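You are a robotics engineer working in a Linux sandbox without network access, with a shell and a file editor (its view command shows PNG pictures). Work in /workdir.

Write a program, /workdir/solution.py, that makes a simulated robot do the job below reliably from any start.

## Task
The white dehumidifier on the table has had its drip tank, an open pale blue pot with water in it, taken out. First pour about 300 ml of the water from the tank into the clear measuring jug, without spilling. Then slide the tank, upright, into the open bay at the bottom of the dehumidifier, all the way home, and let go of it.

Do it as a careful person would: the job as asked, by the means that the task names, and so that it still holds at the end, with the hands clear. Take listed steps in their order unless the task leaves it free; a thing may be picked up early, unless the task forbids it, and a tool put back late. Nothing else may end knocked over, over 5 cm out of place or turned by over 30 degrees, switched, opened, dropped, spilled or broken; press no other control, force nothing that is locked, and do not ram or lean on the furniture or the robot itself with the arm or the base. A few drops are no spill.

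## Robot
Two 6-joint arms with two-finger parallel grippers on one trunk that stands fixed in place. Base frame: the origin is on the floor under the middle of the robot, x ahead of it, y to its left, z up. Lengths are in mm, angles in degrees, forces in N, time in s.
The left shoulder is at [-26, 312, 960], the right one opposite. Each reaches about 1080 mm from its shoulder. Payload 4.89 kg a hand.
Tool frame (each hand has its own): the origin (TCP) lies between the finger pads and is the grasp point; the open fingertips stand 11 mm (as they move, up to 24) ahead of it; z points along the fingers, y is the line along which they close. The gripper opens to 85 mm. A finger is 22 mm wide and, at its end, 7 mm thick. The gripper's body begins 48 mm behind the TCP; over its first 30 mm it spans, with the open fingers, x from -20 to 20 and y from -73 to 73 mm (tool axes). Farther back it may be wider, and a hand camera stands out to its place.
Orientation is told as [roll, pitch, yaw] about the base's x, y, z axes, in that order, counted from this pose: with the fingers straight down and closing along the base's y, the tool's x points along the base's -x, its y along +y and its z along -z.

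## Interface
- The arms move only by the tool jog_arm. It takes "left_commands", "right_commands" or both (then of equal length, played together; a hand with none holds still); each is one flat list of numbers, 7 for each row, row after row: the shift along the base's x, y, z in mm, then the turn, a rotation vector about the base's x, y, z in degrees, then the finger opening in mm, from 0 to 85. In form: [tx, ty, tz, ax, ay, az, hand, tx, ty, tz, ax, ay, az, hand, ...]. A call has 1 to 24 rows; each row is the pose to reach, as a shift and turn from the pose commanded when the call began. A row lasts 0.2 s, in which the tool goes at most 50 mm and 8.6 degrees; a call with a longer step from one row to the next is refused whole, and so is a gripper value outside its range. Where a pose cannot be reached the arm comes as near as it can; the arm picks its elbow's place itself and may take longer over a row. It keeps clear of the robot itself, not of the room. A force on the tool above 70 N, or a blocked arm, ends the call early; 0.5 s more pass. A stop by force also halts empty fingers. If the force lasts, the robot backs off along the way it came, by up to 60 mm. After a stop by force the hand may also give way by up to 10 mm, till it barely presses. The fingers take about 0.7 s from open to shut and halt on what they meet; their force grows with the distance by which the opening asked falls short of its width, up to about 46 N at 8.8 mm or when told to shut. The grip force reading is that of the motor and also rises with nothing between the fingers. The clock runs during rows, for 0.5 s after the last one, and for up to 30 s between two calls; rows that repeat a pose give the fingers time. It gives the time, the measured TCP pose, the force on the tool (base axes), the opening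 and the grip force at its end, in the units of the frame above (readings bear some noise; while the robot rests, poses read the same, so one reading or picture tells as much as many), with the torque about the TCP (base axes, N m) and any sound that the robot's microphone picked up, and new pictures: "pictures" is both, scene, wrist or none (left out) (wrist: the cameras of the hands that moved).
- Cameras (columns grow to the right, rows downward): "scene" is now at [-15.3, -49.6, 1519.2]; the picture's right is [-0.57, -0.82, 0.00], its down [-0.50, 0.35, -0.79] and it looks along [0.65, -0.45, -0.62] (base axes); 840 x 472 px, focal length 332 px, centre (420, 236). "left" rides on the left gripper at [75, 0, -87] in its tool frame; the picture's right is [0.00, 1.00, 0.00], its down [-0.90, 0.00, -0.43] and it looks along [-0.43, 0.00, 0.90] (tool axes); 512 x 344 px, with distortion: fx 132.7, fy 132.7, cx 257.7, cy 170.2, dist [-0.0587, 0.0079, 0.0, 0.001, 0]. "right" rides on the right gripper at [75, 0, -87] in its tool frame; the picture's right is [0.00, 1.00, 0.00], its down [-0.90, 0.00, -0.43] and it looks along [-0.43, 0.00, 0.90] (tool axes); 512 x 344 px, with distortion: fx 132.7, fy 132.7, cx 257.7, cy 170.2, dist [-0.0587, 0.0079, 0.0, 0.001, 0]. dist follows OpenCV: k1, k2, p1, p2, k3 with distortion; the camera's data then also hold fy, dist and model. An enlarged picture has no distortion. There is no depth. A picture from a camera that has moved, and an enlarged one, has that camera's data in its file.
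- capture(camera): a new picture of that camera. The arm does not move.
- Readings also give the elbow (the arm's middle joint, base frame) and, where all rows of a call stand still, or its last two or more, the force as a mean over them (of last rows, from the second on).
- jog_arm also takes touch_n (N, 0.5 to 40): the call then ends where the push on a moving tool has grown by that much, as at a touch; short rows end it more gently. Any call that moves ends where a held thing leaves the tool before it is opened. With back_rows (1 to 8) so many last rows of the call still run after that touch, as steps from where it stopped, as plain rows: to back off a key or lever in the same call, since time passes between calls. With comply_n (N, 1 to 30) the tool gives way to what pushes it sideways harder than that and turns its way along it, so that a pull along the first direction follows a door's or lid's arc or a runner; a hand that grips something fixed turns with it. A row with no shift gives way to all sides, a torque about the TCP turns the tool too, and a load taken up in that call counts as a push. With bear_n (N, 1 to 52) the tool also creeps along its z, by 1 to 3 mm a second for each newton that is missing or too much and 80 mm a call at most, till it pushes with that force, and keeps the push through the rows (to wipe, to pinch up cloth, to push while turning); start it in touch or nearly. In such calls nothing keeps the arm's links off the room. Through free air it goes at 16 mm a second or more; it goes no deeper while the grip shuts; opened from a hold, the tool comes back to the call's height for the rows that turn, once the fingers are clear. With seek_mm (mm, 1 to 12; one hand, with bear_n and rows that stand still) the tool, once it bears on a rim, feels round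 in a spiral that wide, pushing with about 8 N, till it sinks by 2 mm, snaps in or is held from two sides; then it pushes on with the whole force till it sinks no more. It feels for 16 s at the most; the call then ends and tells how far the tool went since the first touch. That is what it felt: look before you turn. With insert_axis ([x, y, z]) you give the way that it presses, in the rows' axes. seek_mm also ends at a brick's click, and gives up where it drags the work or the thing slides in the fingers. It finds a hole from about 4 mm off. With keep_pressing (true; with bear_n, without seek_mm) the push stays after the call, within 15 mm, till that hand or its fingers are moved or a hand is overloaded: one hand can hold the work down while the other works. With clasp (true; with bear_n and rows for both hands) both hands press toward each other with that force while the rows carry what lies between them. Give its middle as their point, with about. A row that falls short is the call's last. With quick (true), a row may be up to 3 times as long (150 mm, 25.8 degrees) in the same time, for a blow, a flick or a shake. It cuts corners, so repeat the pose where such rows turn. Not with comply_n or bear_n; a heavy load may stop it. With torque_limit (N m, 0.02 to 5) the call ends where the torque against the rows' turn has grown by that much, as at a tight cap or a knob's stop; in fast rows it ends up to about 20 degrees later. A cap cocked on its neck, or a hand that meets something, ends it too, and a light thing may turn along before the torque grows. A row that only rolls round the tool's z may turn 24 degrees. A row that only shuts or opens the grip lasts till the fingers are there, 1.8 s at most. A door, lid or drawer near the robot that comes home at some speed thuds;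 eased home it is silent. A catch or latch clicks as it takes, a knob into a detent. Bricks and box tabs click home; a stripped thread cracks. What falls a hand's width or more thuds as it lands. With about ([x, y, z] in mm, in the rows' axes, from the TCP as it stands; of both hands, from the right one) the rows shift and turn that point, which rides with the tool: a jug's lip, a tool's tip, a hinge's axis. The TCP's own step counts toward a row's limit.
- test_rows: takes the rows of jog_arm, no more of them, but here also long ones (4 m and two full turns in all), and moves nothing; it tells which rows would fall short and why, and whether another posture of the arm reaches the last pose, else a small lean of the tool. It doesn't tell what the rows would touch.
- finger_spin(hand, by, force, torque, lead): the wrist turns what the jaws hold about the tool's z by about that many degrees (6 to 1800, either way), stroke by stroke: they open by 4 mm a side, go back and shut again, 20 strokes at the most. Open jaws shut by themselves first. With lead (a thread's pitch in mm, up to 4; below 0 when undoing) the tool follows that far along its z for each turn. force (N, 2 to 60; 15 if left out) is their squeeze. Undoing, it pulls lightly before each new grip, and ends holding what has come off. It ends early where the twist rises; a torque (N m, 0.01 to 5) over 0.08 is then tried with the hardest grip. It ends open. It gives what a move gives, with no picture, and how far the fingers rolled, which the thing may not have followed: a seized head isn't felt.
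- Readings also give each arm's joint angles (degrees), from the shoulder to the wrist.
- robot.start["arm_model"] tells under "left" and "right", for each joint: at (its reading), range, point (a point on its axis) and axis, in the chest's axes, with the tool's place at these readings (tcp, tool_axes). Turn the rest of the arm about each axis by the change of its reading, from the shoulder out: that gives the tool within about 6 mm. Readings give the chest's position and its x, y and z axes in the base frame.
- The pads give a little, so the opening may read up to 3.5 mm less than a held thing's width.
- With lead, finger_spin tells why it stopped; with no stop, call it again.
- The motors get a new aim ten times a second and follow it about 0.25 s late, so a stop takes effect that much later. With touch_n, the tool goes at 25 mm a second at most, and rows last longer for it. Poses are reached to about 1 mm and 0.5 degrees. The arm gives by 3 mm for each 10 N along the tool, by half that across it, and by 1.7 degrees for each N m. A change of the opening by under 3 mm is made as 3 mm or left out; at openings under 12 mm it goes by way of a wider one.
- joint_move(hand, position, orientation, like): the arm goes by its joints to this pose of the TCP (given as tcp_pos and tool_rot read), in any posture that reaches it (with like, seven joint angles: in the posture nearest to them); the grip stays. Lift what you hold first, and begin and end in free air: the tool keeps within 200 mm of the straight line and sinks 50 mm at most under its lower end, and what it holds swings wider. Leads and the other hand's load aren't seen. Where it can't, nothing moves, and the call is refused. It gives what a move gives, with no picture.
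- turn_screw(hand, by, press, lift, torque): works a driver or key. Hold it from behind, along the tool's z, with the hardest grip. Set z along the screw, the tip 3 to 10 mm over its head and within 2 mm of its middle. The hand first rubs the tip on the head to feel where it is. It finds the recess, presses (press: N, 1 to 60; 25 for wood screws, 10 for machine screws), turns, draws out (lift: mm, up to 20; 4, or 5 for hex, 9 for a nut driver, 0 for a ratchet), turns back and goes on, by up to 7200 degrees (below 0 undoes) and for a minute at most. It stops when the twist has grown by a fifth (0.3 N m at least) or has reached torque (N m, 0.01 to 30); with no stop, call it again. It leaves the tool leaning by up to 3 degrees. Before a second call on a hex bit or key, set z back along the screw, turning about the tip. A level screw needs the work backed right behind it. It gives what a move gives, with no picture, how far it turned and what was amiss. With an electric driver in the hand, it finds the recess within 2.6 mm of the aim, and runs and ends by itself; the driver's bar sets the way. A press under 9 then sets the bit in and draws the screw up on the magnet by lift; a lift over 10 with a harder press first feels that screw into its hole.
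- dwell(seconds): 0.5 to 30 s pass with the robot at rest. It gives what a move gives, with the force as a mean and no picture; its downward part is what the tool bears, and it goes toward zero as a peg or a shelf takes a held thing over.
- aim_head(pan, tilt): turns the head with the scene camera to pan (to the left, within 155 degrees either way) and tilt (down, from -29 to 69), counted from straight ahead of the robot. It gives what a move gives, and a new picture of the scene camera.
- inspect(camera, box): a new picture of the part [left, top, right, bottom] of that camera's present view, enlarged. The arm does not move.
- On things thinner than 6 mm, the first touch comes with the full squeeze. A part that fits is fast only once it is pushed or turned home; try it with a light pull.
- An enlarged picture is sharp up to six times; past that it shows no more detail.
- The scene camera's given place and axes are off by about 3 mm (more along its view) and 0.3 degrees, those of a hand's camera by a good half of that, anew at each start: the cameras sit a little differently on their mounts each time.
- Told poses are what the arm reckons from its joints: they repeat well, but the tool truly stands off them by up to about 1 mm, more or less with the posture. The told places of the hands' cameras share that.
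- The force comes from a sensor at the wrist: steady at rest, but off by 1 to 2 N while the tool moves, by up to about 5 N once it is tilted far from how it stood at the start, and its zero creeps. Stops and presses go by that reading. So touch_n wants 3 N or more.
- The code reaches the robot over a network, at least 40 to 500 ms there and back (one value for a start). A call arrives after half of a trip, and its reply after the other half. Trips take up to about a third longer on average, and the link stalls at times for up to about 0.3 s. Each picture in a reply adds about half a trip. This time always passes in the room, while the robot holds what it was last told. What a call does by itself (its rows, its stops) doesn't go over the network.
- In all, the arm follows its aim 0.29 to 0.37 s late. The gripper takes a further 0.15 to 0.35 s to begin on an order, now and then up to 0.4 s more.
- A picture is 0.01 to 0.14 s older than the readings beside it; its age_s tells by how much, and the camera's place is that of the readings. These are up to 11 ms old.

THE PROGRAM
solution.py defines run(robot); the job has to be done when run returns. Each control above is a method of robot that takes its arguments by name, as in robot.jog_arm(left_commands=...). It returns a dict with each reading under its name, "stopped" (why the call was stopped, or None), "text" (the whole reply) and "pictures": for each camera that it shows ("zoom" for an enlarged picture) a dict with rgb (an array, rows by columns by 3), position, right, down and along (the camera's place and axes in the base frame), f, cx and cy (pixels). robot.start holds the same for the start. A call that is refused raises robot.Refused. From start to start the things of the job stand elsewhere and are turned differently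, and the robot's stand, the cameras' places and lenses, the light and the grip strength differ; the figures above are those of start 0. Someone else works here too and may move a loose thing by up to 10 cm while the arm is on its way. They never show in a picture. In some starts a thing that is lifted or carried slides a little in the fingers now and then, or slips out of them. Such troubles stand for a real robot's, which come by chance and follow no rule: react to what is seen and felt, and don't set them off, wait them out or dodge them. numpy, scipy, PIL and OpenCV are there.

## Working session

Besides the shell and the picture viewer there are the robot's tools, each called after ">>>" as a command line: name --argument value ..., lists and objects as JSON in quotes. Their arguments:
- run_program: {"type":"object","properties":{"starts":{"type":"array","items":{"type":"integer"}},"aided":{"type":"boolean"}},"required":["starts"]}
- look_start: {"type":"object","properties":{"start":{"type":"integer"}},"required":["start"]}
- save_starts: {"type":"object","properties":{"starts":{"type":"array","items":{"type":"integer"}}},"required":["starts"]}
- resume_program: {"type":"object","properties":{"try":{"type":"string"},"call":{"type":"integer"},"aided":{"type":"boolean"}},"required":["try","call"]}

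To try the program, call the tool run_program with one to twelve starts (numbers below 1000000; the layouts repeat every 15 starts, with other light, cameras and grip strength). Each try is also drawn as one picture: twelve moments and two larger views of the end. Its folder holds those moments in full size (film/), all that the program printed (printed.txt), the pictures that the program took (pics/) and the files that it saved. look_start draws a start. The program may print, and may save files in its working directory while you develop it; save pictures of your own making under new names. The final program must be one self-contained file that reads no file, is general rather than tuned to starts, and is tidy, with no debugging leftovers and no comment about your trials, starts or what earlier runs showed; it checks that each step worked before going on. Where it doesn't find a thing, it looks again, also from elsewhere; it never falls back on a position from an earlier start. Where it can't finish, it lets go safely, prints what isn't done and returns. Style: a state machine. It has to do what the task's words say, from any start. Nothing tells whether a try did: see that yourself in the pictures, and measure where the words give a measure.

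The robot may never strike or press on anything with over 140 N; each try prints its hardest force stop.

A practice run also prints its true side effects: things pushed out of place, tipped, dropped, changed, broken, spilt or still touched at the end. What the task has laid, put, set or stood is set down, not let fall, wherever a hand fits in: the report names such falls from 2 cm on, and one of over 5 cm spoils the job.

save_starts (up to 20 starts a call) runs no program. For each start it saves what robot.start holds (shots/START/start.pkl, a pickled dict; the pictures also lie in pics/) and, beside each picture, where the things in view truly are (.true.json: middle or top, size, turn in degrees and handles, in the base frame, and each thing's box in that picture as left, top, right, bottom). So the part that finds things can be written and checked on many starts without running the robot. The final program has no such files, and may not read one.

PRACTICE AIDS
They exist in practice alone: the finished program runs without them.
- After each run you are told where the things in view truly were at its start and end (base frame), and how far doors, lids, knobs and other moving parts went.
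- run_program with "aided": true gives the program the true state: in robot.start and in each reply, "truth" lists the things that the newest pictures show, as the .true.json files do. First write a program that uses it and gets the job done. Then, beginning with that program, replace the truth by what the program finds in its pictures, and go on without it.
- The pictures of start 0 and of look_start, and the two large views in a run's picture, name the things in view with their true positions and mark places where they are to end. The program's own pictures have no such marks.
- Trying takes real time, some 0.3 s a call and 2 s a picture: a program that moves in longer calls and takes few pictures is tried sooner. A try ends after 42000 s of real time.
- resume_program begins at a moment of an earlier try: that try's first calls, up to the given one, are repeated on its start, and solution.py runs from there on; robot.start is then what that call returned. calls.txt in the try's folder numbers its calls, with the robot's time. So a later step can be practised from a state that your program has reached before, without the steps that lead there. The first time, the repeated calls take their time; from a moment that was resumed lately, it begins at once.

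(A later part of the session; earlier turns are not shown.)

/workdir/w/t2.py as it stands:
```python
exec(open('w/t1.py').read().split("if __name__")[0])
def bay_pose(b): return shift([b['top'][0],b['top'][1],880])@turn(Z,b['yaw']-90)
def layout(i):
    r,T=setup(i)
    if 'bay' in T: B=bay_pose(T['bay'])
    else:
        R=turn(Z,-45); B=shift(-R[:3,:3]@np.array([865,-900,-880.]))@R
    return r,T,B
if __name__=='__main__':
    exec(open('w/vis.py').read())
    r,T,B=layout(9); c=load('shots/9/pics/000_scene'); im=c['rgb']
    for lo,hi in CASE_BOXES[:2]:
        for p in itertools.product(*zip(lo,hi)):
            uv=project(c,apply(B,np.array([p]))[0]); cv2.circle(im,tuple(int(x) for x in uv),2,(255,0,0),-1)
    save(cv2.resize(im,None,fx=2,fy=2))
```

```bash
cd /workdir && cat w/src/b_plan.py w/src/c_view.py
```

```text
# ---------------------------------------------------------------------------------- planning

HOME = np.array([TANK_RIM - BAY_DEPTH, 0.0, BAY_FLOOR + TANK_HEIGHT])
HOVER, PINCH_OPENING, RUN_UP, PUSH_HEIGHT = 75.0, 40.0, 125.0, 45.0


def pinch(lean, sense):
    """The tool's pose in the tank's frame: astride the wall, leaning along it, with the camera on top."""
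    wall = shift((TANK_RIM - 1) * X) @ turn(Y, TANK_TAPER) @ shift(-25 * Z)
    return wall @ turn(X, sense * lean) @ turn(Z, -sense * 90) @ turn(Y, 180)


def kept_table():
    """The most that the tank keeps (ml) at each tilt."""
    tilts = np.arange(0, 93.0)
    depth, across = combinations(np.arange(0.5, TANK_HEIGHT - 4), np.linspace(-0.995, 0.995, 200))
    radius = TANK_RIM - 2.5 - depth * (TANK_RIM - TANK_FOOT) / TANK_HEIGHT
    volume = 2 * radius ** 2 * np.sqrt(1 - across ** 2) * 0.01 / 1000
    inward = TANK_RIM - 2.5 - across * radius
    return tilts, np.array([volume[depth * np.cos(a) > inward * np.sin(a)].sum() for a in np.radians(tilts)])


TILTS, KEPT = kept_table()


def tilt_keeping(ml):
    return float(np.interp(-ml, -KEPT, TILTS))


def pouring(jug, azimuth, spin, tilts, onset):
    """Poses of the tank as it rolls over the jug's edge, clear of spout and handle, toward azimuth."""
    tilts = np.asarray(tilts, float)
    wall = np.radians(tilts + TANK_TAPER)
    gap = np.interp(tilts, [0, 30], [35, 12])
    over = np.radians(np.maximum(tilts, onset - 6) + TANK_TAPER)
    along = np.interp(tilts, [0, onset - 6], [0, 1])
    along = along * (JUG_HANDLE - 20 + 12 * np.cos(over)) / np.sin(over) + (1 - along) * 88
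    lip = vectors(along * np.sin(wall) - gap * np.cos(wall) - JUG_HANDLE, 0,
                  along * np.cos(wall) + gap * np.sin(wall) - 3)
    return (shift(place(jug)) @ turn(Z, azimuth) @ shift(lip) @ turn(Y, tilts) @ shift(-TANK_RIM * X)
            @ turn(Z, spin))


def plan_travel(room, arm, goal, **options):
    """A short free path for the empty hand: straight in its joints, or over two waypoints."""
    start, end = arm.joints, arm.inverse(goal)[0]
    spread = np.array([25.0, 20, 20, 30, 30, 60])
    noise = np.random.default_rng(0).normal(size=(3, 600, 6)) * spread * np.linspace(0, 1.5, 600)[:, None]
    stops = np.stack(np.broadcast_arrays(start, (2 * start + end) / 3 + noise[0] + noise[1] / 2,
                                         (start + 2 * end) / 3 + noise[0] + noise[2] / 2, end), 1)
    order = np.argsort(length(np.diff(stops, axis=1) / spread).sum(1))
    weights = np.maximum(0, 1 - np.abs(np.linspace(0, 3, 46)[:, None] - np.arange(4)))
    for wanted, part in itertools.product((22, 10), np.split(order, 30)):
        paths = arm.forward(weights @ stops[part])[0]
        margin = room.margin(arm, paths, 85, **options)
        away = [length(place(paths - paths[:, k, None])) for k in (0, -1)]
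        needed = np.minimum(margin[:, :1] + 0.1 * away[0], margin[:, -1:] + 0.1 * away[1]) - 4
        free = np.all(margin >= np.clip(needed, -60, wanted), 1)
        if free.any():
            return paths[np.argmax(free)]
    raise Trouble("found no free path for the arm")


def plan_carry(room, arm, hold, goals, penalties, onward=None):
    """The cheapest way for the upright tank to one of the goals, with a view to going onward from there.

    Returns the goal's index and the tank's poses on the way. Costs are in steps of 30 mm or 10 degrees.
    """
    out, aside, spin = combinations(np.arange(180, 1200, 30.0), np.arange(-360, 361, 30.0), np.arange(0, 360, 10.0))
    grid = room.bay @ shift(vectors(out, aside, CARRY_HEIGHT + TANK_HEIGHT)) @ turn(Z, spin)
    margin = room.margin(arm, (grid @ hold)[:, None], 0, hold=hold)[:, 0]
    start = arm.pose @ np.linalg.inv(hold)
    poses = np.concatenate([[start, start if onward is None else onward], goals, grid[margin > 8]])
    toll = 1 + np.append(np.zeros(2 + len(goals)), np.maximum(0, 25 - margin[margin > 8]) / 4)
    features = np.column_stack([place(poses)[:, :2] / 30, arm.inverse(poses @ hold)[0][:, 5] / 10])
    a, b = cKDTree(features).query_pairs(2.0, output_type="ndarray").T
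    graph = coo_matrix(((length(features[a] - features[b]) + 1e-3) * (toll[a] + toll[b]) / 2, (a, b)),
                       (len(poses),) * 2)
    costs, previous = dijkstra(graph, directed=False, indices=[0, 1], return_predecessors=True)
    total = penalties + (costs[0] + np.minimum(costs[1], 200))[2:2 + len(goals)]
    if not np.isfinite(total).any():
        raise Trouble("found no free path for the tank")
    nodes = [2 + np.argmin(total)]
    while nodes[-1]:
        nodes.append(previous[0, nodes[-1]])
    way = poses[nodes[::-1]]
    states = np.column_stack([place(way), np.unwrap(bearing(way[:, :3, 0]), period=360)])
    states = uniform_filter1d(np.pad(states, ((1, 1), (0, 0)), "edge"), 3, axis=0, mode="nearest")
    return nodes[0] - 2, shift(states[:, :3]) @ turn(Z, states[:, 3])


def plan_pour(room, arm, hold, water, onward):
    """The direction to pour in, the tank's spin, and the way to where the pour begins."""
    azimuth, aside = combinations(np.arange(0, 360, 7.5), [15, 0, 30, -15])
    spin = np.sign(hold[1, 0]) * aside - 180
    tilts = np.linspace(0, min(92, tilt_keeping(water - WANTED_ML) + 5), 10)
    paths = pouring(room.jug, azimuth[:, None], spin[:, None], tilts, tilt_keeping(water))
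    margin = room.margin(arm, paths @ hold, 0, hold=hold, ignore=("jug",)).min(1)
    usable = np.flatnonzero(margin > 10)
    penalties = 3 * np.maximum(0, 24 - margin) + np.abs(aside - 12)
    best, way = plan_carry(room, arm, hold, paths[usable, 0], penalties[usable], onward)
    return azimuth[usable[best]], spin[usable[best]], way


def plan_glance(room, arm, hold, onward):
    """The way to a place, well clear of the jug, from which the carrying hand's camera sees the jug."""
    azimuth, aside, away = combinations(np.arange(0, 360, 15.0), np.arange(75, 151, 15.0), [280, 240])
    centres = place(room.jug) - away[:, None] * heading(azimuth) + (CARRY_HEIGHT + TANK_HEIGHT - JUG_HEIGHT) * Z
    poses = shift(centres) @ turn(Z, azimuth + np.sign(hold[1, 0]) * aside - 180)
    usable = room.margin(arm, (poses @ hold)[:, None], 0, hold=hold)[:, 0] > 15
    penalties = (280 - away + np.abs(aside - 105)) / 8
    return plan_carry(room, arm, hold, poses[usable], penalties[usable], onward)[1]


def plan_entry(room, arm, hold):
    """The tank's pose as deep in the bay as the hand can take it, just over the floor, or None."""
    depth, aside, spin = combinations(np.arange(45, 70, 3.0), np.arange(-60, 61, 15.0), np.arange(-75, 76, 3.0))
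    poses = room.bay @ shift(vectors(depth, aside, HOME[2] + 7)) @ turn(Z, spin)
    paths = np.stack([poses, shift(RUN_UP * room.bay[:3, 0]) @ poses], 1) @ hold
    margin = room.margin(arm, paths, 0, hold=hold, low=True).min(1)
    cost = depth + 0.15 * np.abs(aside) - 1.2 * np.minimum(margin, 10)
    best = np.argmin(np.where(margin > 5, cost, np.inf))
    return poses[best] if margin[best] > 5 else None


def before_bay(room, entry):
    """The tank's pose at carrying height in front of the bay."""
    return shift(RUN_UP * room.bay[:3, 0] + (room.table + CARRY_HEIGHT + TANK_HEIGHT - entry[2, 3]) * Z) @ entry


def plan_pinch(room, arm, hold):
    """The tool's pose for pinching the standing tank with this hold, or None."""
    poses = shift(room.tank) @ turn(Z, np.arange(0, 360, 5.0)) @ hold
    paths = np.stack([shift(HOVER * Z) @ poses, poses], 1)
    margin = room.margin(arm, paths, PINCH_OPENING, ignore=("tank",)).min(1)
    best = np.argmax(np.where(margin > 10, np.minimum(margin, 35) - 0.03 * arm.swing(poses, arm.pose), -np.inf))
    return poses[best] if margin[best] > 10 else None


def plan_push(room, arm):
    """Tool poses that push the tank home between the open fingertips, or None."""
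    start = room.in_bay_frame(room.tank)
    bend = np.array([min(start[0] - 1, HOME[0] + 12), 0, start[2]])
    way = unit(bend - start) if abs(start[1]) > 8 else -X
    centres = np.array([start - 45 * way, start, bend if abs(start[1]) > 8 else start - X, HOME - 8 * X])
    centres[:, 2] = BAY_FLOOR + PUSH_HEIGHT
    askew, pitch, roll = combinations(np.arange(-25, 26, 5.0), np.arange(20, 51, 5.0), [0, 180])
    tool = turn(Z, bearing(way) + askew) @ shift(-54 * X) @ turn(Y, 90 + pitch) @ turn(Z, roll) @ shift(-11 * Z)
    paths = room.bay @ shift(centres) @ tool[:, None]
    margin = np.minimum(room.margin(arm, paths, 85, low=True, ignore=("tank",)).min(1), 20)
    balls = hand_balls(85)[4:]
    margin = np.minimum(margin, (length(apply(tool, balls[:, :3])[..., :2]) - balls[:, 3]).min(1) - TANK_RIM + 10)
    usable = (margin > 6) & (np.abs(wrap(bearing(way) + askew - 180)) < 36)
    best = np.argmax(np.where(usable, margin - 0.3 * np.abs(askew), -np.inf))
    return paths[best] if usable[best] else None


def plan_view(room, arm, target, wish, leeway):
    """A handy tool pose that points at the target with the camera near the place wished for, or None."""
    steps = np.linspace(-leeway, leeway, 5)
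    *offset, roll = combinations(steps, steps, steps[1:], np.arange(0, 360, 24.0))
    offset = vectors(*offset)
    sight = unit(target - wish - offset)
    poses = (shift(wish + offset) @ turn(Z, bearing(sight)) @ turn(Y, np.degrees(np.arccos(sight[:, 2])))
             @ turn(Z, roll) @ shift(-CAMERA))
    margin = room.margin(arm, poses[:, None], 85)[:, 0]
    best = np.argmin(np.where(margin > 30, arm.swing(poses, arm.pose) + 200 * length(offset) / leeway, np.inf))
    return poses[best] if margin[best] > 30 else None


# ------------------------------------------------------------------------------------ vision

FAINT = {"light": 0.05, "warm": 0.04}      # steps in a channel that are hardly more than grain


class View:
    """A picture with its camera. Its channels are the log of brightness and the log of red over blue."""

    def __init__(self, picture):
        self.eye = np.array(picture["position"], float)
        self.axes = np.stack([picture["right"], picture["down"], picture["along"]], 1)
        self.focal = np.array([picture["f"], picture.get("fy", picture["f"])])
        self.centre = np.array([picture["cx"], picture["cy"]])
        self.bend = picture.get("dist", np.zeros(5))
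        logs = np.log(np.asarray(picture["rgb"], np.float32) + 12)
        light, warm = logs.mean(2), logs[..., 0] - logs[..., 2]
        self.size = np.array(light.shape[::-1], float)
        self.channels = {"light": light, "warm": warm - np.median(warm[light >= np.median(light)])}
        self.slopes = {}

    def project(self, points):
        """Pixel columns and rows of points; those behind the camera land far outside."""
        local = (points - self.eye) @ self.axes
        flat = local[..., :2] / np.maximum(local[..., 2:], 1e-3)
        k1, k2, p1, p2, _ = self.bend
        if k1:
            x, y = np.clip(flat[..., 0], -9, 9), np.clip(flat[..., 1], -9, 9)
            r2 = x * x + y * y
            scale = 1 + k1 * r2 + k2 * r2 * r2
            flat = vectors(x * scale + 2 * p1 * x * y + p2 * (r2 + 2 * x * x),
                           y * scale + 2 * p2 * x * y + p1 * (r2 + 2 * y * y))
        return flat * self.focal + self.centre - 0.5

    @staticmethod
    def sample(image, pixels):
        pixels = np.clip(pixels, -9, 9999).astype(np.float32)
        return cv2.remap(image, pixels, None, cv2.INTER_LINEAR)

    def values(self, channel, points):
        return self.sample(self.channels[channel], self.project(points))

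    def steps(self, channel, blur, lines):
        """For each stroke of each line, how clearly the channel rises from its left to its right: -1 to 1."""
        if (channel, blur) not in self.slopes:
            smooth = cv2.GaussianBlur(self.channels[channel], (0, 0), blur)
            slope = np.dstack(np.gradient(smooth)[::-1]) * np.float32(2.5 * blur)
            strongest = cv2.dilate(length(slope), np.ones((2 * int(blur + 1.5) + 1,) * 2))
            self.slopes[channel, blur] = slope / (strongest[..., None] + FAINT[channel])
        pixels = self.project(lines)
        way = unit(np.diff(pixels, axis=-2))
        slope = self.sample(self.slopes[channel, blur], (pixels[:, 1:] + pixels[:, :-1]) / 2)
        return way[..., 0] * slope[..., 1] - way[..., 1] * slope[..., 0]

    def blur_for(self, mm, target):
        """The blur, in pixels, that spreads an edge at the target by about this much."""
        pixels = mm * self.focal[0] / length(target - self.eye)
        return max(1.0, round(float(pixels) * 2) / 2)


class Camera:
    """The camera on one hand."""

    def __init__(self, robot, arm):
        self.robot, self.arm = robot, arm
        self.first, self.first_pose = View(robot.start["pictures"][arm.name]), arm.pose

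    def wide(self):
        return View(self.robot.capture(camera=self.arm.name)["pictures"][self.arm.name])

    def close(self, target, radius):
        """An enlarged picture of the ball of that radius round the target; a wide one if that is as good."""
        first, size = self.first, self.first.size
        target = apply(self.first_pose @ np.linalg.inv(self.arm.pose), np.array([target]))[0]
        pixels = first.project(target + radius * np.vstack([np.eye(3), -np.eye(3)]) @ first.axes.T)
        low, high = np.clip(pixels.min(0), 0, size), np.clip(pixels.max(0), 0, size)
        share = max(np.max((high - low) / size), 1 / 6)
        if share > 0.75:
            return self.wide()
        corner = np.clip((low + high - share * size) / 2, 0, size - share * size)
        box = [int(round(v)) for v in np.append(corner, corner + share * size)]
        return View(self.robot.inspect(camera=self.arm.name, box=box)["pictures"]["zoom"])
```

```bash
cd /workdir && cat w/src/d_find.py w/src/e_job.py
```

```text
def scan(score, trials):
    return np.concatenate([score(part) for part in np.array_split(trials, 1 + len(trials) // 2000)])


def peaks(trials, scores, apart, count):
    """The best trials that lie so far apart from each other."""
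    found = []
    while len(found) < count and len(trials):
        found.append(trials[np.argmax(scores)])
        far = length((trials - found[-1])[:, :3]) > apart
        trials, scores = trials[far], scores[far]
    return found


def climb(score, start, spread, rounds=9):
    """The parameters near start that score best, found by a cloud of trials that closes in on them."""
    random = np.random.default_rng(0)
    mean, cloud = np.array(start, float), np.diag(np.array(spread, float))
    for _ in range(rounds):
        trials = mean + random.normal(size=(160, len(cloud))) @ cloud
        best = trials[np.argsort(-score(trials))[:20]]
        mean, cloud = best.mean(0), (best - mean) / np.sqrt(len(best))
    return mean


def match(view, blur, parts):
    """The share of an outline that the picture bears out. A part is a channel, a weight and lines."""
    found = total = 0.0
    for channel, weight, lines in parts:
        strokes = length(np.diff(lines, axis=-2)) * abs(weight)
        steps = view.steps(channel, blur, lines)
        found = found + (strokes * (steps if weight > 0 else np.abs(steps))).sum(-1)
        total = total + strokes.sum(-1)
    return found / total


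def vessel_lines(poses, eye, rim, foot, height):
    """The outline of a round open vessel, anticlockwise as the eye sees it, and the near edge of its rim."""
    eye = apply(np.linalg.inv(poses), eye[None])[:, 0]
    facing = np.degrees(np.arccos(np.clip((rim + eye[:, 2] * (rim - foot) / height) / length(eye[:, :2]), -1, 1)))
    middle, facing = bearing(eye)[:, None], facing[:, None]
    side, across = np.linspace(0, 1, 9)[1:], np.linspace(-1, 1, 13)
    angles = np.hstack([180 + (180 - facing) * np.linspace(-1, 1, 33),
                        facing * np.hstack([-np.ones(8), across[1:], np.ones(8)])])
    down = np.hstack([np.zeros(33), side, np.ones(12), 1 - side]) * (facing > 0)
    outline = heading(middle + angles) * (rim + down * (foot - rim))[..., None] - height * down[..., None] * Z
    return apply(poses, outline), apply(poses, heading(middle + facing * across) * rim)


def tank_match(views, poses, mm):
    scores = []
    for view in views:
        outline, near = vessel_lines(poses, view.eye, TANK_RIM, TANK_FOOT, TANK_HEIGHT)
        blur = view.blur_for(mm, np.median(place(poses), 0))
        scores.append(match(view, blur, [("warm", 1, outline), ("light", -0.3, near)]))
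    return np.mean(scores, 0)


def is_pale_blue(view, rims):
    probes = np.vstack([ring(40, -25, 4), ring(40, -125, 4)])
    blue = -view.values("warm", rims[:, None] + probes)
    return np.mean((blue > 0.12) & (blue < 0.58), 1) > 0.8


def spot_tanks(view):
    """Places within reach where the picture shows something of the tank's colour and shape, likeliest first."""
    rims = vectors(*combinations(np.arange(-200, 1300, 16.0), np.arange(-1400, 1400, 16.0), np.arange(800, 1250, 30.0)))
    rims = rims[scan(lambda part: view.values("warm", part[:, None] - 70 * Z)[:, 0], rims) < -0.12]
    rims = rims[scan(lambda part: is_pale_blue(view, part), rims)] if len(rims) else rims
    if not len(rims):
        return []
    scores = scan(lambda part: tank_match([view], shift(part), 0), rims)
    return [fit_tank([view], rim, 15) for rim in peaks(rims, scores, 150, 3)]


def fit_tank(views, rim, doubt, rise=None):
    """The rim of the upright tank near the given place, and how well it fits; rise is the doubt in height."""
    spread = np.array([doubt, doubt, doubt if rise is None else rise])
    for mm in (doubt / 3, 1):
        rim = climb(lambda trials: tank_match(views, shift(trials), mm), rim, spread)
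        spread = spread / 3
    return rim, tank_match(views, shift(rim[None]), 1.5)[0]


def circle_on_front(out, aside, up, radius):
    angles = np.linspace(0, 2 * np.pi, 21)
    return vectors(out, aside + radius * np.cos(angles), up + radius * np.sin(angles))


def line_on_front(out, *corners):
    pieces = [np.linspace(a, b, 2 + int(length(np.subtract(a, b)) / 25)) for a, b in zip(corners, corners[1:])]
    points = np.vstack([pieces[0]] + [piece[1:] for piece in pieces[1:]])
    return vectors(out, *points.T)


# Edges on the dehumidifier's front, each with its weight and with its darker side on the left.
CASE_EDGES = [
    (1.2, circle_on_front(97.5, -70, 390, 70.5)),                                           # fan grille
    (2.0, line_on_front(85, (59, 440), (120, 440), (120, 471), (59, 471), (59, 440))),      # display
    (1.0, circle_on_front(94, 90, 363, 18)),                                                # dial
    (1.0, line_on_front(84, (150, 247), (-150, 247))),                                      # bay's ceiling
    (0.7, line_on_front(80, (160, 12), (-160, 12))),                                        # foot
] + [(-0.6, line_on_front(84, (aside, 245), (aside, 40))) for aside in (-168, -156, 156, 168)]    # bay's walls


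def standing(trials):
    """Upright poses from rows of x, y, z and yaw."""
    return shift(trials[..., :3]) @ turn(Z, trials[..., 3])


def case_match(views, poses, mm, edges=CASE_EDGES):
    parts = [("light", weight, apply(poses, line)) for weight, line in edges]
    middle = np.median(place(poses), 0) + 250 * Z
    return np.mean([match(view, view.blur_for(mm, middle), parts) for view in views], 0)


def spot_case(views, tank):
    """The likeliest pose of the bay, on the same table as the tank, and how well it fits."""
    steps = np.arange(-800, 800, 14.0)
    x, y = combinations(tank[0] + steps, tank[1] + steps)
    grilles = vectors(x, y, tank[2] - TANK_HEIGHT + 390)
    darkness = np.max([np.median(view.channels["light"]) - view.values("light", grilles[:, None] + 25 * np.outer(
        np.linspace(-2, 2, 9), Z)).mean(1) for view in views], 0)
    grilles = grilles[darkness > 0]
    index, yaw = combinations(np.arange(len(grilles)), np.arange(-78, 79, 6.0))
    yaw = yaw + bearing(views[0].eye - grilles[index])
    trials = np.column_stack([place(shift(grilles[index]) @ turn(Z, yaw) @ shift([-97.5, 70, -390])), yaw])
    scores = scan(lambda part: case_match(views, standing(part), 9, CASE_EDGES[:1]), trials)
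    trials = trials[np.argsort(-scores)[:8000]]
    scores = scan(lambda part: case_match(views, standing(part), 7), trials)
    return max((fit_case(views, standing(trial), 12) for trial in peaks(trials, scores, 25, 6)), key=lambda f: f[1])


def fit_case(views, bay, doubt):
    """The pose of the bay near the given one, and how well it fits."""
    state, spread = np.append(place(bay), bearing(bay[:3, 0])), doubt * np.array([1, 1, 0.6, 0.3])
    for mm in (doubt / 2, 1.5):
        state = climb(lambda trials: case_match(views, standing(trials), mm), state, spread)
        spread = spread / 3
    return standing(state), case_match(views, standing(state[None]), 2)[0]


def jug_match(views, poses, mm):
    """The jug is clear, but what lies behind its wall looks darker, and darker still behind two walls."""
    scores = []
    for view in views:
        outline, near = vessel_lines(poses, view.eye, JUG_RIM, JUG_FOOT, JUG_HEIGHT)
        blur = view.blur_for(mm, np.median(place(poses), 0))
        scores.append(match(view, blur, [("light", 1, outline), ("light", -0.5, near)]))
    return np.mean(scores, 0)


def spot_jug(views, around, reach):
    """The likeliest places of the jug's rim within reach of a place at that height, likeliest first."""
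    steps = np.arange(-reach, reach + 1, 5.0)
    rims = around + vectors(*combinations(steps, steps), 0)
    scores = scan(lambda part: jug_match(views, shift(part), 3), rims)
    return sorted((fit_jug(views, rim) for rim in peaks(rims, scores, 30, 5)), key=lambda found: -found[1])


def fit_jug(views, rim):
    """The jug's rim near the given place, and how well it fits."""
    rim = climb(lambda trials: jug_match(views, shift(trials), 1), rim, [3, 3, 0], rounds=6)
    return rim, jug_match(views, shift(rim[None]), 1.5)[0]


def fit_held(view, tank):
    """The pose of the held tank, which may have slid or turned between the pads, and how well it fits."""
    pads = shift((TANK_RIM - 1) * X - 22 * Z)
    seen = ring(TANK_RIM, 0, 72)[np.arange(2, 71)]
    seen = seen[view.project(apply(tank, seen))[:, 1] < 0.62 * view.size[1]]

    def moved(trials):
        slid = shift(vectors(trials[:, 0], 0, trials[:, 1]))
        return tank @ pads @ slid @ turn(X, trials[:, 2]) @ turn(Y, trials[:, 3]) @ turn(Z, trials[:, 4]) @ np.linalg.inv(pads)

    def score(trials, blur):
        return match(view, blur, [("warm", 1, apply(moved(trials), seen))]) - 0.004 * (trials[:, 0] ** 2 + trials[:, 3] ** 2 / 4)

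    state, spread = np.zeros(5), np.array([1.0, 7, 6, 2, 4])
    for blur in (5.0, 2.0, 1.0):
        state = climb(lambda trials: score(trials, blur), state, spread)
        spread = spread / 2.5
    return moved(state[None])[0], score(state[None], 1.5)[0], state


# --------------------------------------------------------------------------------- the job

SURVEY_JOINTS = np.array([-40.0, -22.0, 65.0, 75.0, 90.0, 0.0])
DRAIN, DRAIN_SECONDS = 0.0034, 6.0


def excess_for(ml):
    """How far (ml) the tank must be tilted past what it keeps for this much to run out in one pour."""
    ml = max(ml, 0.0)
    return (ml + np.sqrt(ml * ml + 4 * ml / (DRAIN * (DRAIN_SECONDS + 1.5)))) / 2


class Job:
    """The state machine: each state does one step, checks it and returns the next state."""

    def __init__(self, robot):
        self.robot = robot
        self.arms = [Arm(robot, "left"), Arm(robot, "right")]
        self.cameras = {arm: Camera(robot, arm) for arm in self.arms}
        self.room = Room(self.arms)
        self.arm = None         # the arm that does the work
        self.hold = None        # the tool's pose in the tank's frame while it holds the tank
        self.water = None       # ml in the tank
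        self.poured = 0.0
        self.pour_done = False
        self.home = False

    def run(self):
        state, troubles = self.survey, 0
        while state:
            try:
                state = state()
            except (Trouble, self.robot.Refused) as trouble:
                troubles += 1
                print(f"{state.__name__}: {trouble}")
                state = self.recover if troubles < 3 else None

    # Moves

    @property
    def tank_pose(self):
        return self.arm.pose @ np.linalg.inv(self.hold)

    def travel(self, arm, goal, **options):
        arm.follow(plan_travel(self.room, arm, goal, **options))

    def carry(self, way):
        self.arm.follow(way @ self.hold, mm=18, degrees=4.5)

    def view_from(self, target, eye, leeway=120):
        pose = plan_view(self.room, self.arm, target, eye, leeway)
        if pose is None:
            raise Trouble("found no place to look from")
        self.travel(self.arm, pose)

    # States

    def pick(self):
        arm, room = self.arm, self.room
        for lean, sense in itertools.product((28, 22), (1, -1)):
            hold = pinch(lean, sense)
            entry = plan_entry(room, arm, hold)
            if entry is None:
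                continue
            self.onward = before_bay(room, entry)
            pose = plan_pinch(room, arm, hold)
            if pose is not None:
                break
        else:
            raise Trouble("found no way to take the tank")
        self.travel(arm, shift(HOVER * Z) @ pose)
        arm.grip(PINCH_OPENING)
        empty = arm.weigh(shift(HOVER * Z) @ pose, 3)
        expected = room.tank
        self.sight_tank()
        if length(room.tank - expected) > 25:
            return self.pick
        pose = shift(room.tank - expected) @ pose
        arm.follow(shift(40 * Z) @ pose, mm=15)
        if arm.follow(pose, mm=10, touch=8):
            raise Trouble("the fingers met something on the way down")
        self.shot("astride")
        arm.grip(0)
        if not 2 < arm.opening < 14:
            raise Trouble("the fingers did not catch the tank's wall")
        self.hold = hold
        lifted = shift(CARRY_HEIGHT * Z) @ pose
        arm.follow(lifted, mm=12)
        self.water = (arm.weigh(lifted, 3) - empty - TANK_WEIGHT) * ML_PER_N
        self.check_hold()
        return self.enter_bay if self.pour_done else self.pour

    def pour(self):
        arm, room = self.arm, self.room
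        *plan, way = plan_pour(room, arm, self.hold, self.water, self.onward)
        self.carry(plan_glance(room, arm, self.hold, way[-1]))
        self.sight_jug()
        *plan, way = plan_pour(room, arm, self.hold, self.water, self.onward)
        self.note("plan", plan, room.in_bay_frame(place(way[-1])))
        onset = tilt_keeping(self.water)

        def tilted(*tilts):
            steps = np.append(np.arange(tilts[0], tilts[-1], 2 * np.sign(tilts[-1] - tilts[0]) or 1), tilts[-1])
            return pouring(room.jug, *plan, steps, onset)

        self.carry(way)
        self.check_hold()
        ready = onset - 12
        arm.follow(tilted(0, ready) @ self.hold, mm=10, degrees=2)
        self.check_hold()
        self.sight_jug()
        scale = tilted(ready)[0] @ self.hold
        full = arm.weigh(scale, 8) + self.poured / ML_PER_N
        share, lag = 0.6, 1.0
        while self.poured < WANTED_ML - 12:
            tilt = tilt_keeping(self.water - excess_for(share * (WANTED_ML - self.poured))) + lag
            brink = min(tilt_keeping(self.water) - 2, tilt)
            arm.follow(tilted(ready, brink) @ self.hold, degrees=1.2)
            arm.follow(tilted(brink, tilt) @ self.hold, degrees=0.25)
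            self.note("pouring", tilt)
            arm.rest(DRAIN_SECONDS - 2)
            arm.follow(tilted(tilt, ready)[:-1] @ self.hold, degrees=2)
            arm.follow(scale)
            before, self.poured = self.poured, (full - arm.weigh(scale, 8)) * ML_PER_N
            gone = self.poured - before
            lag = tilt - tilt_keeping(self.water - excess_for(gone))
            self.water -= gone
            self.note("poured", tilt, lag)
            share = 1.0
        self.pour_done = True
        arm.follow(tilted(ready, 0) @ self.hold, mm=10, degrees=2.5)
        return self.enter_bay

    def enter_bay(self):
        arm, room = self.arm, self.room
        self.check_hold()
        entry = plan_entry(room, arm, self.hold)
        if entry is None:
            raise Trouble("found no way into the bay")
        self.note("plan entry", room.in_bay_frame(place(entry)), bearing((np.linalg.inv(room.bay) @ entry)[:3, 0]), arm.inverse(entry @ self.hold)[0])
        outside = shift(RUN_UP * room.bay[:3, 0]) @ entry
        self.carry(plan_carry(room, arm, self.hold, [before_bay(room, entry)], 0)[1])
        self.check_hold()
        arm.follow(outside @ self.hold, mm=12)
        if arm.follow(entry @ self.hold, mm=10, touch=8):
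            raise Trouble("the tank met something on its way into the bay")
        self.check_hold()
        if not arm.follow(shift(-16 * Z) @ entry @ self.hold, mm=2, touch=4):
            raise Trouble("the tank found no floor in the bay")
        room.tank = place(self.tank_pose)
        arm.grip(PINCH_OPENING)
        self.hold = None
        back = shift(22 * Z) @ arm.pose @ shift(-35 * Z)
        arm.follow([back, shift(50 * room.bay[:3, 0] + 10 * Z) @ back], mm=10)
        return self.push

    def push(self):
        arm, room = self.arm, self.room
        self.sight_tank()
        path = plan_push(room, arm)
        if path is None:
            raise Trouble("found no way to push the tank")
        arm.grip(85)
        self.travel(arm, path[0], low=True)
        self.note("before push")
        touched = arm.follow(path[1:], mm=6, touch=10)
        self.note("pushed", touched, room.in_bay_frame(place(arm.pose)), room.in_bay_frame(place(path[-1])))
        arm.follow(shift(110 * room.bay[:3, 0]) @ arm.pose, mm=15)
        return self.finish

    def recover(self):
        return None
```

```bash
cd /workdir && cat w/src/z_dev1.py w/ds.py w/v1.py w/fake.py
```

```text
import pickle,time
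np.set_printoptions(precision=1,suppress=True,linewidth=200)
class Spy:
    def __init__(s,robot):
        s.r=robot; s.start=robot.start; s.Refused=robot.Refused; s.T={}; s.n=0; s.job=None; s.tag=''; s.data=[]; s.times=[]; s.last=None; s.rel=None; s.take(robot.start,'start')
    def take(s,r,name):
        s.time=r.get('time',getattr(s,'time',0))
        new={t['name'].split()[-1]:t for t in r.get('truth',[])}
        for k in ('tank','jug'):
            if k in new and k in s.T:
                d=np.array(new[k]['centre'])-s.T[k]['centre']
                held=s.job and s.job.hold is not None
                if length(d)>3 and not(k=='tank' and held): print(f'  !! call {s.n} {name} t={s.time} {k} moved',d,new[k]['yaw']-s.T[k]['yaw'],'tilt',new[k]['tilt'])
        s.T.update(new); s.new=new
        if s.job and s.job.hold is not None and 'tank' in new:
            a=s.job.arm; 'time' in r and a.read(r); rel=(np.array(new['tank']['centre'])-place(a.pose))@a.pose[:3,:3]
            if s.rel is None or length(rel-s.rel)>2.5: print(f'  ~~ call {s.n} {name} t={s.time} in hand',rel,'tilt',new['tank']['tilt'],round(float(tilt_of(s.job.tank_pose)),1),'open',a.opening); s.rel=rel
        elif s.job and s.job.hold is None: s.rel=None
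        extra={k:v for k,v in r.items() if not k.startswith(('left_','right_','chest','head','truth','pictures','text','time','stopped','arm_model')) and 'allow a turn' not in k and k!='taken' and 'of its own' not in k}
        if extra or r.get('stopped'): print(f'  .. call {s.n} {name} t={s.time}',extra,r.get('stopped'))
        for cam,p in (r.get('pictures') or {}).items():
            q=dict(p); q['rgb']=cv2.imencode('.png',np.asarray(p['rgb']))[1]
            s.data.append(dict(tag=s.tag,cam=cam,n=s.n,pic=q,truth=dict(s.T),seen=list(new),hold=s.job and s.job.hold,arm=s.job and s.job.arm and s.job.arm.name,joints=s.job and {a.name:(a.joints,a.opening,a.pose) for a in s.job.arms}))
    def __getattr__(s,name):
        def call(**kw):
            t0=time.time(); r=getattr(s.r,name)(**kw); s.n+=1; s.times.append((s.n,name,r.get('time'),round(time.time()-t0,1))); s.take(r,name); return r
        return call
class Dev(Job):
    def true(s):
        T=s.robot.T; room=s.room
        if 'jug' in T:
            c=np.array(T['jug']['centre']); h=unit((np.array(T['jug']['handles'][0])-c)*[1,1,0]); room.jug=shift(c-10.5*h+72.5*Z)@turn(Z,bearing(h))
        if 'bay' in T: b=T['bay']; room.bay=shift([b['top'][0],b['top'][1],880])@turn(Z,b['yaw']-90)
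        room.tank=np.array(T['tank']['centre'])+80*Z
    def shot(s,tag,target=None,radius=0,arm=None):
        s.robot.tag=tag; c=s.cameras[arm or s.arm]
        return c.wide() if target is None else c.close(target,radius)
    def note(s,*a):
        k=s.robot.T['tank']; print(f'call {s.robot.n} t={s.arm.time}',*a,'water',round(s.water or 0),'poured',round(s.poured),'true tilt',k['tilt'],'tank',s.room.in_bay_frame(np.array(k['centre'])),'load',s.arm.load)
        if a[0] in('pouring',): s.shot('pouring')
    def survey(s):
        room=s.room
        for a in s.arms[::-1] if abs(s.arms[0].pose[1,3])<abs(s.arms[1].pose[1,3]) else s.arms:
            s.travel(a,a.forward(SURVEY_JOINTS)[0])
        for a in s.arms: s.shot('survey',arm=a)
        tank=np.array(s.robot.T['tank']['centre'])
        s.arm=arm=min(s.arms,key=lambda a:length(a.pan-tank))
        s.shot('far tank',tank,160); s.shot('far case',tank+80*Z,520); s.robot.tag='scene'; s.robot.capture(camera='scene')
        s.true(); jug=room.jug; room.jug=None
        out=room.bay[:3,0]; toward=unit((arm.pan-place(room.bay))*[1,1,0])
        front=apply(room.bay,np.array([[85.,0,230]]))[0]
        for k,d in enumerate((unit(out+.6*toward),unit(.25*out+toward))):
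            s.view_from(front,front+450*d+170*Z,160); s.shot('case',front,330)
        mid=(room.tank+arm.pan)/2; mid[2]=room.table; side=np.cross(Z,unit((room.tank-arm.pan)*[1,1,0]))
        for k in (1,-1):
            s.view_from(mid,mid+k*120*side+520*Z,160); s.shot('table'); s.shot('table zoom',mid,380)
        room.jug=jug; j=place(jug)
        s.view_from(j,j+260*Z); s.shot('jug top',j-30*Z,130)
        s.true(); s.note('surveyed')
        return s.pick
    def sight_tank(s):
        s.shot('tank',s.room.tank,130); s.true(); s.was=s.room.tank; s.note('tank seen')
    def sight_jug(s):
        s.shot('jug wide'); s.shot('jug',place(s.room.jug)-50*Z,130); s.true(); s.room.tank=s.was
    def check_hold(s):
        s.shot('hold'); s.note('hold','open',s.arm.opening)
    def finish(s):
        s.true(); j=place(s.room.jug); s.arm.follow(shift(60*Z)@s.arm.pose)
        c=s.room.tank-70*Z; out=s.room.bay[:3,0]; toward=unit((s.arm.pan-place(s.room.bay))*[1,1,0])
        s.view_from(c,c+330*out+140*Z); s.shot('home',c,170)
        d=bearing(s.arm.pan-j); t=j-105*Z
        s.view_from(t,t-300*out+130*Z,160); s.shot('level',t+25*Z,110)
def run(robot):
    spy=Spy(robot); job=Dev(spy); spy.job=job
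    try: job.run()
    finally: pickle.dump(spy.data,open('data.pkl','wb')); open('times.txt','w').write('\n'.join(map(str,spy.times)))
import pickle,glob,cv2,numpy as np,sys,time
np.set_printoptions(precision=1,suppress=True,linewidth=200)
def dataset(pat='*'):
    out={}
    for f in sorted(glob.glob(f'data/{pat}.pkl'),key=lambda f:(f.split('_')[0],int(f.split('_')[1][:-4]))):
        d=out[f[5:-4]]=pickle.load(open(f,'rb')); last=None
        for e in d:
            if 'jug' in e['truth'] and 'measuring' not in e['truth']['jug']['name']:
                e['truth'].pop('jug')
                if last: e['truth']['jug']=last
            last=e['truth'].get('jug',last)
    return out
def pic(e):
    p=dict(e['pic']); p['rgb']=cv2.imdecode(p['rgb'],1); return p
def sheet(ims,labels=None,cols=4,w=512,h=346,f='w/a.png'):
    out=[]
    for k,a in enumerate(ims):
        s=min(w/a.shape[1],h/a.shape[0]); a=cv2.resize(np.ascontiguousarray(a),None,fx=s,fy=s,interpolation=cv2.INTER_AREA if s<1 else cv2.INTER_CUBIC)
        if a.ndim==2: a=np.dstack([a]*3)
        b=np.zeros((h,w,3),np.uint8); b[:a.shape[0],:a.shape[1]]=a[:h,:w]
        if labels: cv2.putText(b,str(labels[k]),(5,16),0,.5,(255,255,0),2)
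        out.append(b)
    while len(out)%cols: out.append(np.zeros_like(out[0]))
    cv2.imwrite(f,np.vstack([np.hstack(out[i:i+cols]) for i in range(0,len(out),cols)])[...,::-1])
if __name__=='__main__':
    D=dataset(sys.argv[3] if len(sys.argv)>3 else '*'); ims=[];L=[]
    for k,d in D.items():
        es=[e for e in d if e['tag']==sys.argv[1]]
        if len(sys.argv)>2 and sys.argv[2]!='all': i=int(sys.argv[2]); es=es[i:i+1 or None]
        for e in es: ims.append(pic(e)['rgb']); L.append(f"{k} {e['n']}")
    sheet(ims,L)
exec(open('w/ds.py').read().split("if __name__")[0])
for f in 'a_base b_plan c_view d_find'.split(): exec(compile(open(f'w/src/{f}.py').read(),f,'exec'))
_V=View
class View(_V):
    def __init__(s,p): _V.__init__(s,p); s.rgb=np.asarray(p['rgb'])
def truths(e):
    T=e['truth']; out={}
    if 'jug' in T:
        c=np.array(T['jug']['centre']); h=unit((np.array(T['jug']['handles'][0])-c)*[1,1,0]); out['jug']=shift(c-13.5*h+72.5*Z)@turn(Z,bearing(h))
    if 'bay' in T: b=T['bay']; out['bay']=shift([b['top'][0],b['top'][1],880])@turn(Z,b['yaw']-90)
    if 'tank' in T: out['tank']=np.array(T['tank']['centre'])+80*Z
    return out
def plane(view,pose,ra,rb,s=1.):
    a,b=np.meshgrid(np.arange(ra[0],ra[1],s),np.arange(rb[1],rb[0],-s))
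    uv=view.project(apply(pose,vectors(a,b,0).reshape(-1,3))).reshape(a.shape+(2,)).astype(np.float32)
    return cv2.remap(view.rgb,uv[...,0],uv[...,1],cv2.INTER_CUBIC)
def draw(im,view,pts,col=(255,0,0),s=1):
    for p in view.project(np.reshape(pts,(-1,3))):
        x,y=np.round((p+.5)*s-.5).astype(int) if np.abs(p).max()<1e5 else (-1,-1)
        if 0<=x<im.shape[1] and 0<=y<im.shape[0]: im[y,x]=col
"""kinematic stand-in robot, to shake out planning bugs without the simulator"""
import sys,pickle,json,numpy as np
exec(open('w/t2.py').read().split("if __name__=='__main__':\n    exec")[0])
class Fake:
    class Refused(Exception): pass
    def __init__(s,i):
        r,T,B=layout(i); s.start=dict(r.start); s.B=B; T['bay']=dict(name='x bay',top=list(place(B)+30*Z),yaw=float(bearing(B[:3,1]))); s.T=T
        s.start['truth']=[dict(t) for t in T.values()]; s.arms={n:Arm(r,n) for n in('left','right')}; s.t=0; s.held=None; s.water=500.; s.tank=shift(np.array(T['tank']['centre'])+80*Z)
    def reply(s):
        r={'time':round(s.t,1),'stopped':None}; s.T['tank']['centre']=list(apply(s.tank,-80*Z[None])[0]); s.T['tank']['tilt']=round(float(tilt_of(s.tank)))
        for n,a in s.arms.items():
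            r[n+'_tcp_pos']=list(place(a.pose)); r[n+'_tool_rot']=list(Rotation.from_matrix(a.pose[:3,:3]@np.diag([-1.,1,-1])).as_euler('xyz',degrees=True))
            r[n+'_joint angles']=list(np.insert(a.inverse(a.pose)[0],2,0)); r[n+'_opening']=a.opening; r[n+'_force']=[0,0,-(1.2+s.water*.00981)*(s.held is not None)]
        r['truth']=[dict(t) for t in s.T.values()]; return r
    def flow(s,dt):
        e=max(0,s.water-np.interp(tilt_of(s.tank),TILTS,KEPT)); s.water-=e-e/(1+.0034*dt*e); s.t+=dt
    def jog_arm(s,pictures=None,touch_n=None,**kw):
        (k,v),=kw.items(); a=s.arms[k.split('_')[0]]; v=np.reshape(v,(-1,7)); assert len(v)<=24; p0=a.pose.copy(); stop=None
        for row in v:
            P=shift(place(p0)+row[:3]); P[:3,:3]=Rotation.from_rotvec(row[3:6],degrees=True).as_matrix()@p0[:3,:3]
            assert length(place(P)-place(a.pose))<50 and angle_between(P,a.pose)<8.6
            assert a.inverse(P)[1]>-4,a.inverse(P)
            a.pose=P
            if row[6]==0 and s.held is None: s.held=np.linalg.inv(P)@s.tank
            if row[6]>0: s.held=None
            a.opening=6.5 if row[6]==0 else row[6]
            if s.held is not None: s.tank=P@s.held
            s.flow(.2)
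            l=(place(s.tank)-place(s.B))@s.B[:3,:3]; m=(place(P)-place(s.B))@s.B[:3,:3]
            if touch_n and s.held is not None and l[0]<85 and l[2]<189: stop='touch'; break
            if touch_n and a.opening==85 and m[0]<52: s.tank=s.B@shift([-10,0,190]); stop='touch'; break
        s.flow(.8); r=s.reply(); r['stopped']=stop; return r
    def dwell(s,seconds): s.flow(seconds); return s.reply()
    def capture(s,camera): return {'pictures':{camera:s.start['pictures'][camera]},'truth':s.reply()['truth']}
    def inspect(s,camera,box): return {'pictures':{'zoom':s.start['pictures'][camera]},'truth':s.reply()['truth']}
if __name__=='__main__':
    import io,contextlib,os,runpy
    sol=runpy.run_path('solution.py'); robots=[(i,Fake(int(i))) for i in sys.argv[1:]]; os.chdir('/tmp')
    for i,f in robots:
        o=io.StringIO(); t0=time.time()
        with contextlib.redirect_stdout(o): sol['run'](f)
        L=o.getvalue().split('\n'); print(i,round(f.t),round(f.water),round(time.time()-t0),[l for l in L if l and not l.startswith(('  ','call')) or 'plan' in l])
```

```bash
cd /workdir && cat w/t.py; ls runs runs/* | head -100; ls data; cat w/sheet.py
```

```text
exec(open('w/v1.py').read())
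D=dataset()
def steps(self, channel, blur, lines):
    if (channel, blur,CAP) not in self.slopes:
        smooth = cv2.GaussianBlur(self.channels[channel], (0, 0), blur)
        slope = np.dstack(np.gradient(smooth)[::-1]) * np.float32(2.5 * blur)
        strongest = cv2.dilate(length(slope), np.ones((2 * int(blur + 1.5) + 1,) * 2))[...,None]
        self.slopes[channel, blur,CAP] = slope / (strongest + CAP[1]+strongest**3/CAP[0]**2)
    pixels = self.project(lines)
    way = unit(np.diff(pixels, axis=-2))
    slope = self.sample(self.slopes[channel, blur,CAP], (pixels[:, 1:] + pixels[:, :-1]) / 2)
    return way[..., 0] * slope[..., 1] - way[..., 1] * slope[..., 0]
View.steps=steps
def mk(mode,mm2):
    def jm(views, poses, mm):
        scores = []
        for view in views:
            outline, near = vessel_lines(poses, view.eye, JUG_RIM, JUG_FOOT, JUG_HEIGHT)
            blur = view.blur_for(max(mm,mm2), np.median(place(poses), 0))
            s=view.steps('light',blur,outline); w=length(np.diff(outline,axis=1)); n=np.abs(view.steps('light',blur,near)); wn=length(np.diff(near,axis=1))*.5
            if mode==0: scores.append(((s*w).sum(1)+(n*wn).sum(1))/(w.sum(1)+wn.sum(1))); continue
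            parts=[slice(0,16),slice(16,32),slice(32,40),slice(40,52),slice(52,60)]
            m=np.array([s[:,p].mean(1) for p in parts]+[n.mean(1)]); W=np.array([w[:,p].sum(1)*(.5 if i<2 else 1) for i,p in enumerate(parts)]+[wn.sum(1)])
            scores.append((np.log(np.maximum(m,-.05)+mode)*W).sum(0)/W.sum(0))
        return np.mean(scores, 0) if mode==0 else np.exp(np.mean(scores,0))-mode
    return jm
VV={k:{t:[View(pic(e)) for e in d if e['tag']==t] for t in('table zoom','table','jug top','jug','jug wide')} for k,d in D.items()}
for CAP,mode,mm2 in [((9,.05),0,2),((.5,.03),0,2),((.35,.02),0,2),((.5,.03),.2,2),((.5,.03),.1,2)]:
    jug_match=mk(mode,mm2); M={}
    for k,d in D.items():
        T=truths(d[12]); j=place(T['jug']); V=VV[k]; around=np.append(T['tank'][:2],j[2]+2)
        for n,vs,a,r in [('zoom2',V['table zoom'],around,600),('wide2',V['table'],around,600),('top',V['jug top'],j+[3,4,2],110),('glance',V['jug'][:1],j+[3,4,2],110),('gwide',V['jug wide'][:1],j+[3,4,2],110)]:
            if not vs: continue
            R=spot_jug(vs,a,r); t=[(q,length((p-j)[:2])) for p,q in R if length((p-j)[:2])<15]; f=[q for p,q in R if length((p-j)[:2])>=15]
            M.setdefault(n,[]).append((*(max(t) if t else (0,99)),max(f)))
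    print(CAP,mode,mm2)
    for n,m in M.items(): m=np.array(m); print(f'  {n:7} true min {m[:,0].min():.2f} med {np.median(m[:,0]):.2f} false max {m[:,2].max():.2f} med {np.median(m[:,2]):.2f} min gap {(m[:,0]-m[:,2]).min():.2f} err max {m[:,1].max():.1f} mean {m[:,1].mean():.1f}')
runs:
004_start11
005_start11
006_start11
007_start11
008_start11
009_start11
010_start11
011_start11
012_start11
013_start11
014_start0
014_start1
014_start11
015_start0
016_start0
017_start0
018_start1
018_start11
018_start13
018_start14
018_start2
018_start3
018_start4
018_start5
018_start6
018_start7
018_start8
018_start9

runs/004_start11:
calls.txt
film.png
printed.txt
solution.py

runs/005_start11:
film.png
printed.txt
solution.py

runs/006_start11:
calls.txt
film.png
printed.txt
solution.py

runs/007_start11:
calls.txt
film.png
printed.txt
solution.py

runs/008_start11:
calls.txt
film.png
printed.txt
solution.py

runs/009_start11:
calls.txt
film.png
printed.txt
solution.py

runs/010_start11:
calls.txt
film.png
printed.txt
solution.py

runs/011_start11:
calls.txt
film.png
printed.txt
solution.py

runs/012_start11:
calls.txt
film.png
printed.txt
solution.py

runs/013_start11:
calls.txt
film
film.png
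pics
printed.txt
solution.py

runs/014_start0:
calls.txt
film
film.png
pics
printed.txt
solution.py

runs/014_start1:
017_0.pkl
018_1.pkl
018_11.pkl
018_13.pkl
018_14.pkl
018_2.pkl
018_3.pkl
018_4.pkl
018_5.pkl
018_6.pkl
018_7.pkl
018_8.pkl
018_9.pkl
import sys,cv2,glob,numpy as np
d=sys.argv[1]; sel=sys.argv[2:]
fs=sorted(glob.glob(d+'/pics/*.png'))
if sel: fs=[f for f in fs if any(int(f.split('/')[-1][:3])==int(k) for k in sel)]
else: fs=[f for f in fs if not f.split('/')[-1].startswith('000')]
ims=[]
for f in fs:
    a=cv2.imread(f); s=min(512/a.shape[1],346/a.shape[0]); a=cv2.resize(a,None,fx=s,fy=s,interpolation=cv2.INTER_AREA); b=np.zeros((346,512,3),np.uint8); b[:a.shape[0],:a.shape[1]]=a[:346,:512]
    cv2.putText(b,f.split('/')[-1][:-4],(5,18),0,.6,(0,255,255),2); ims.append(b)
while len(ims)%3: ims.append(np.zeros_like(ims[0]))
cv2.imwrite('w/a.png',np.vstack([np.hstack(ims[i:i+3]) for i in range(0,len(ims),3)]))
```

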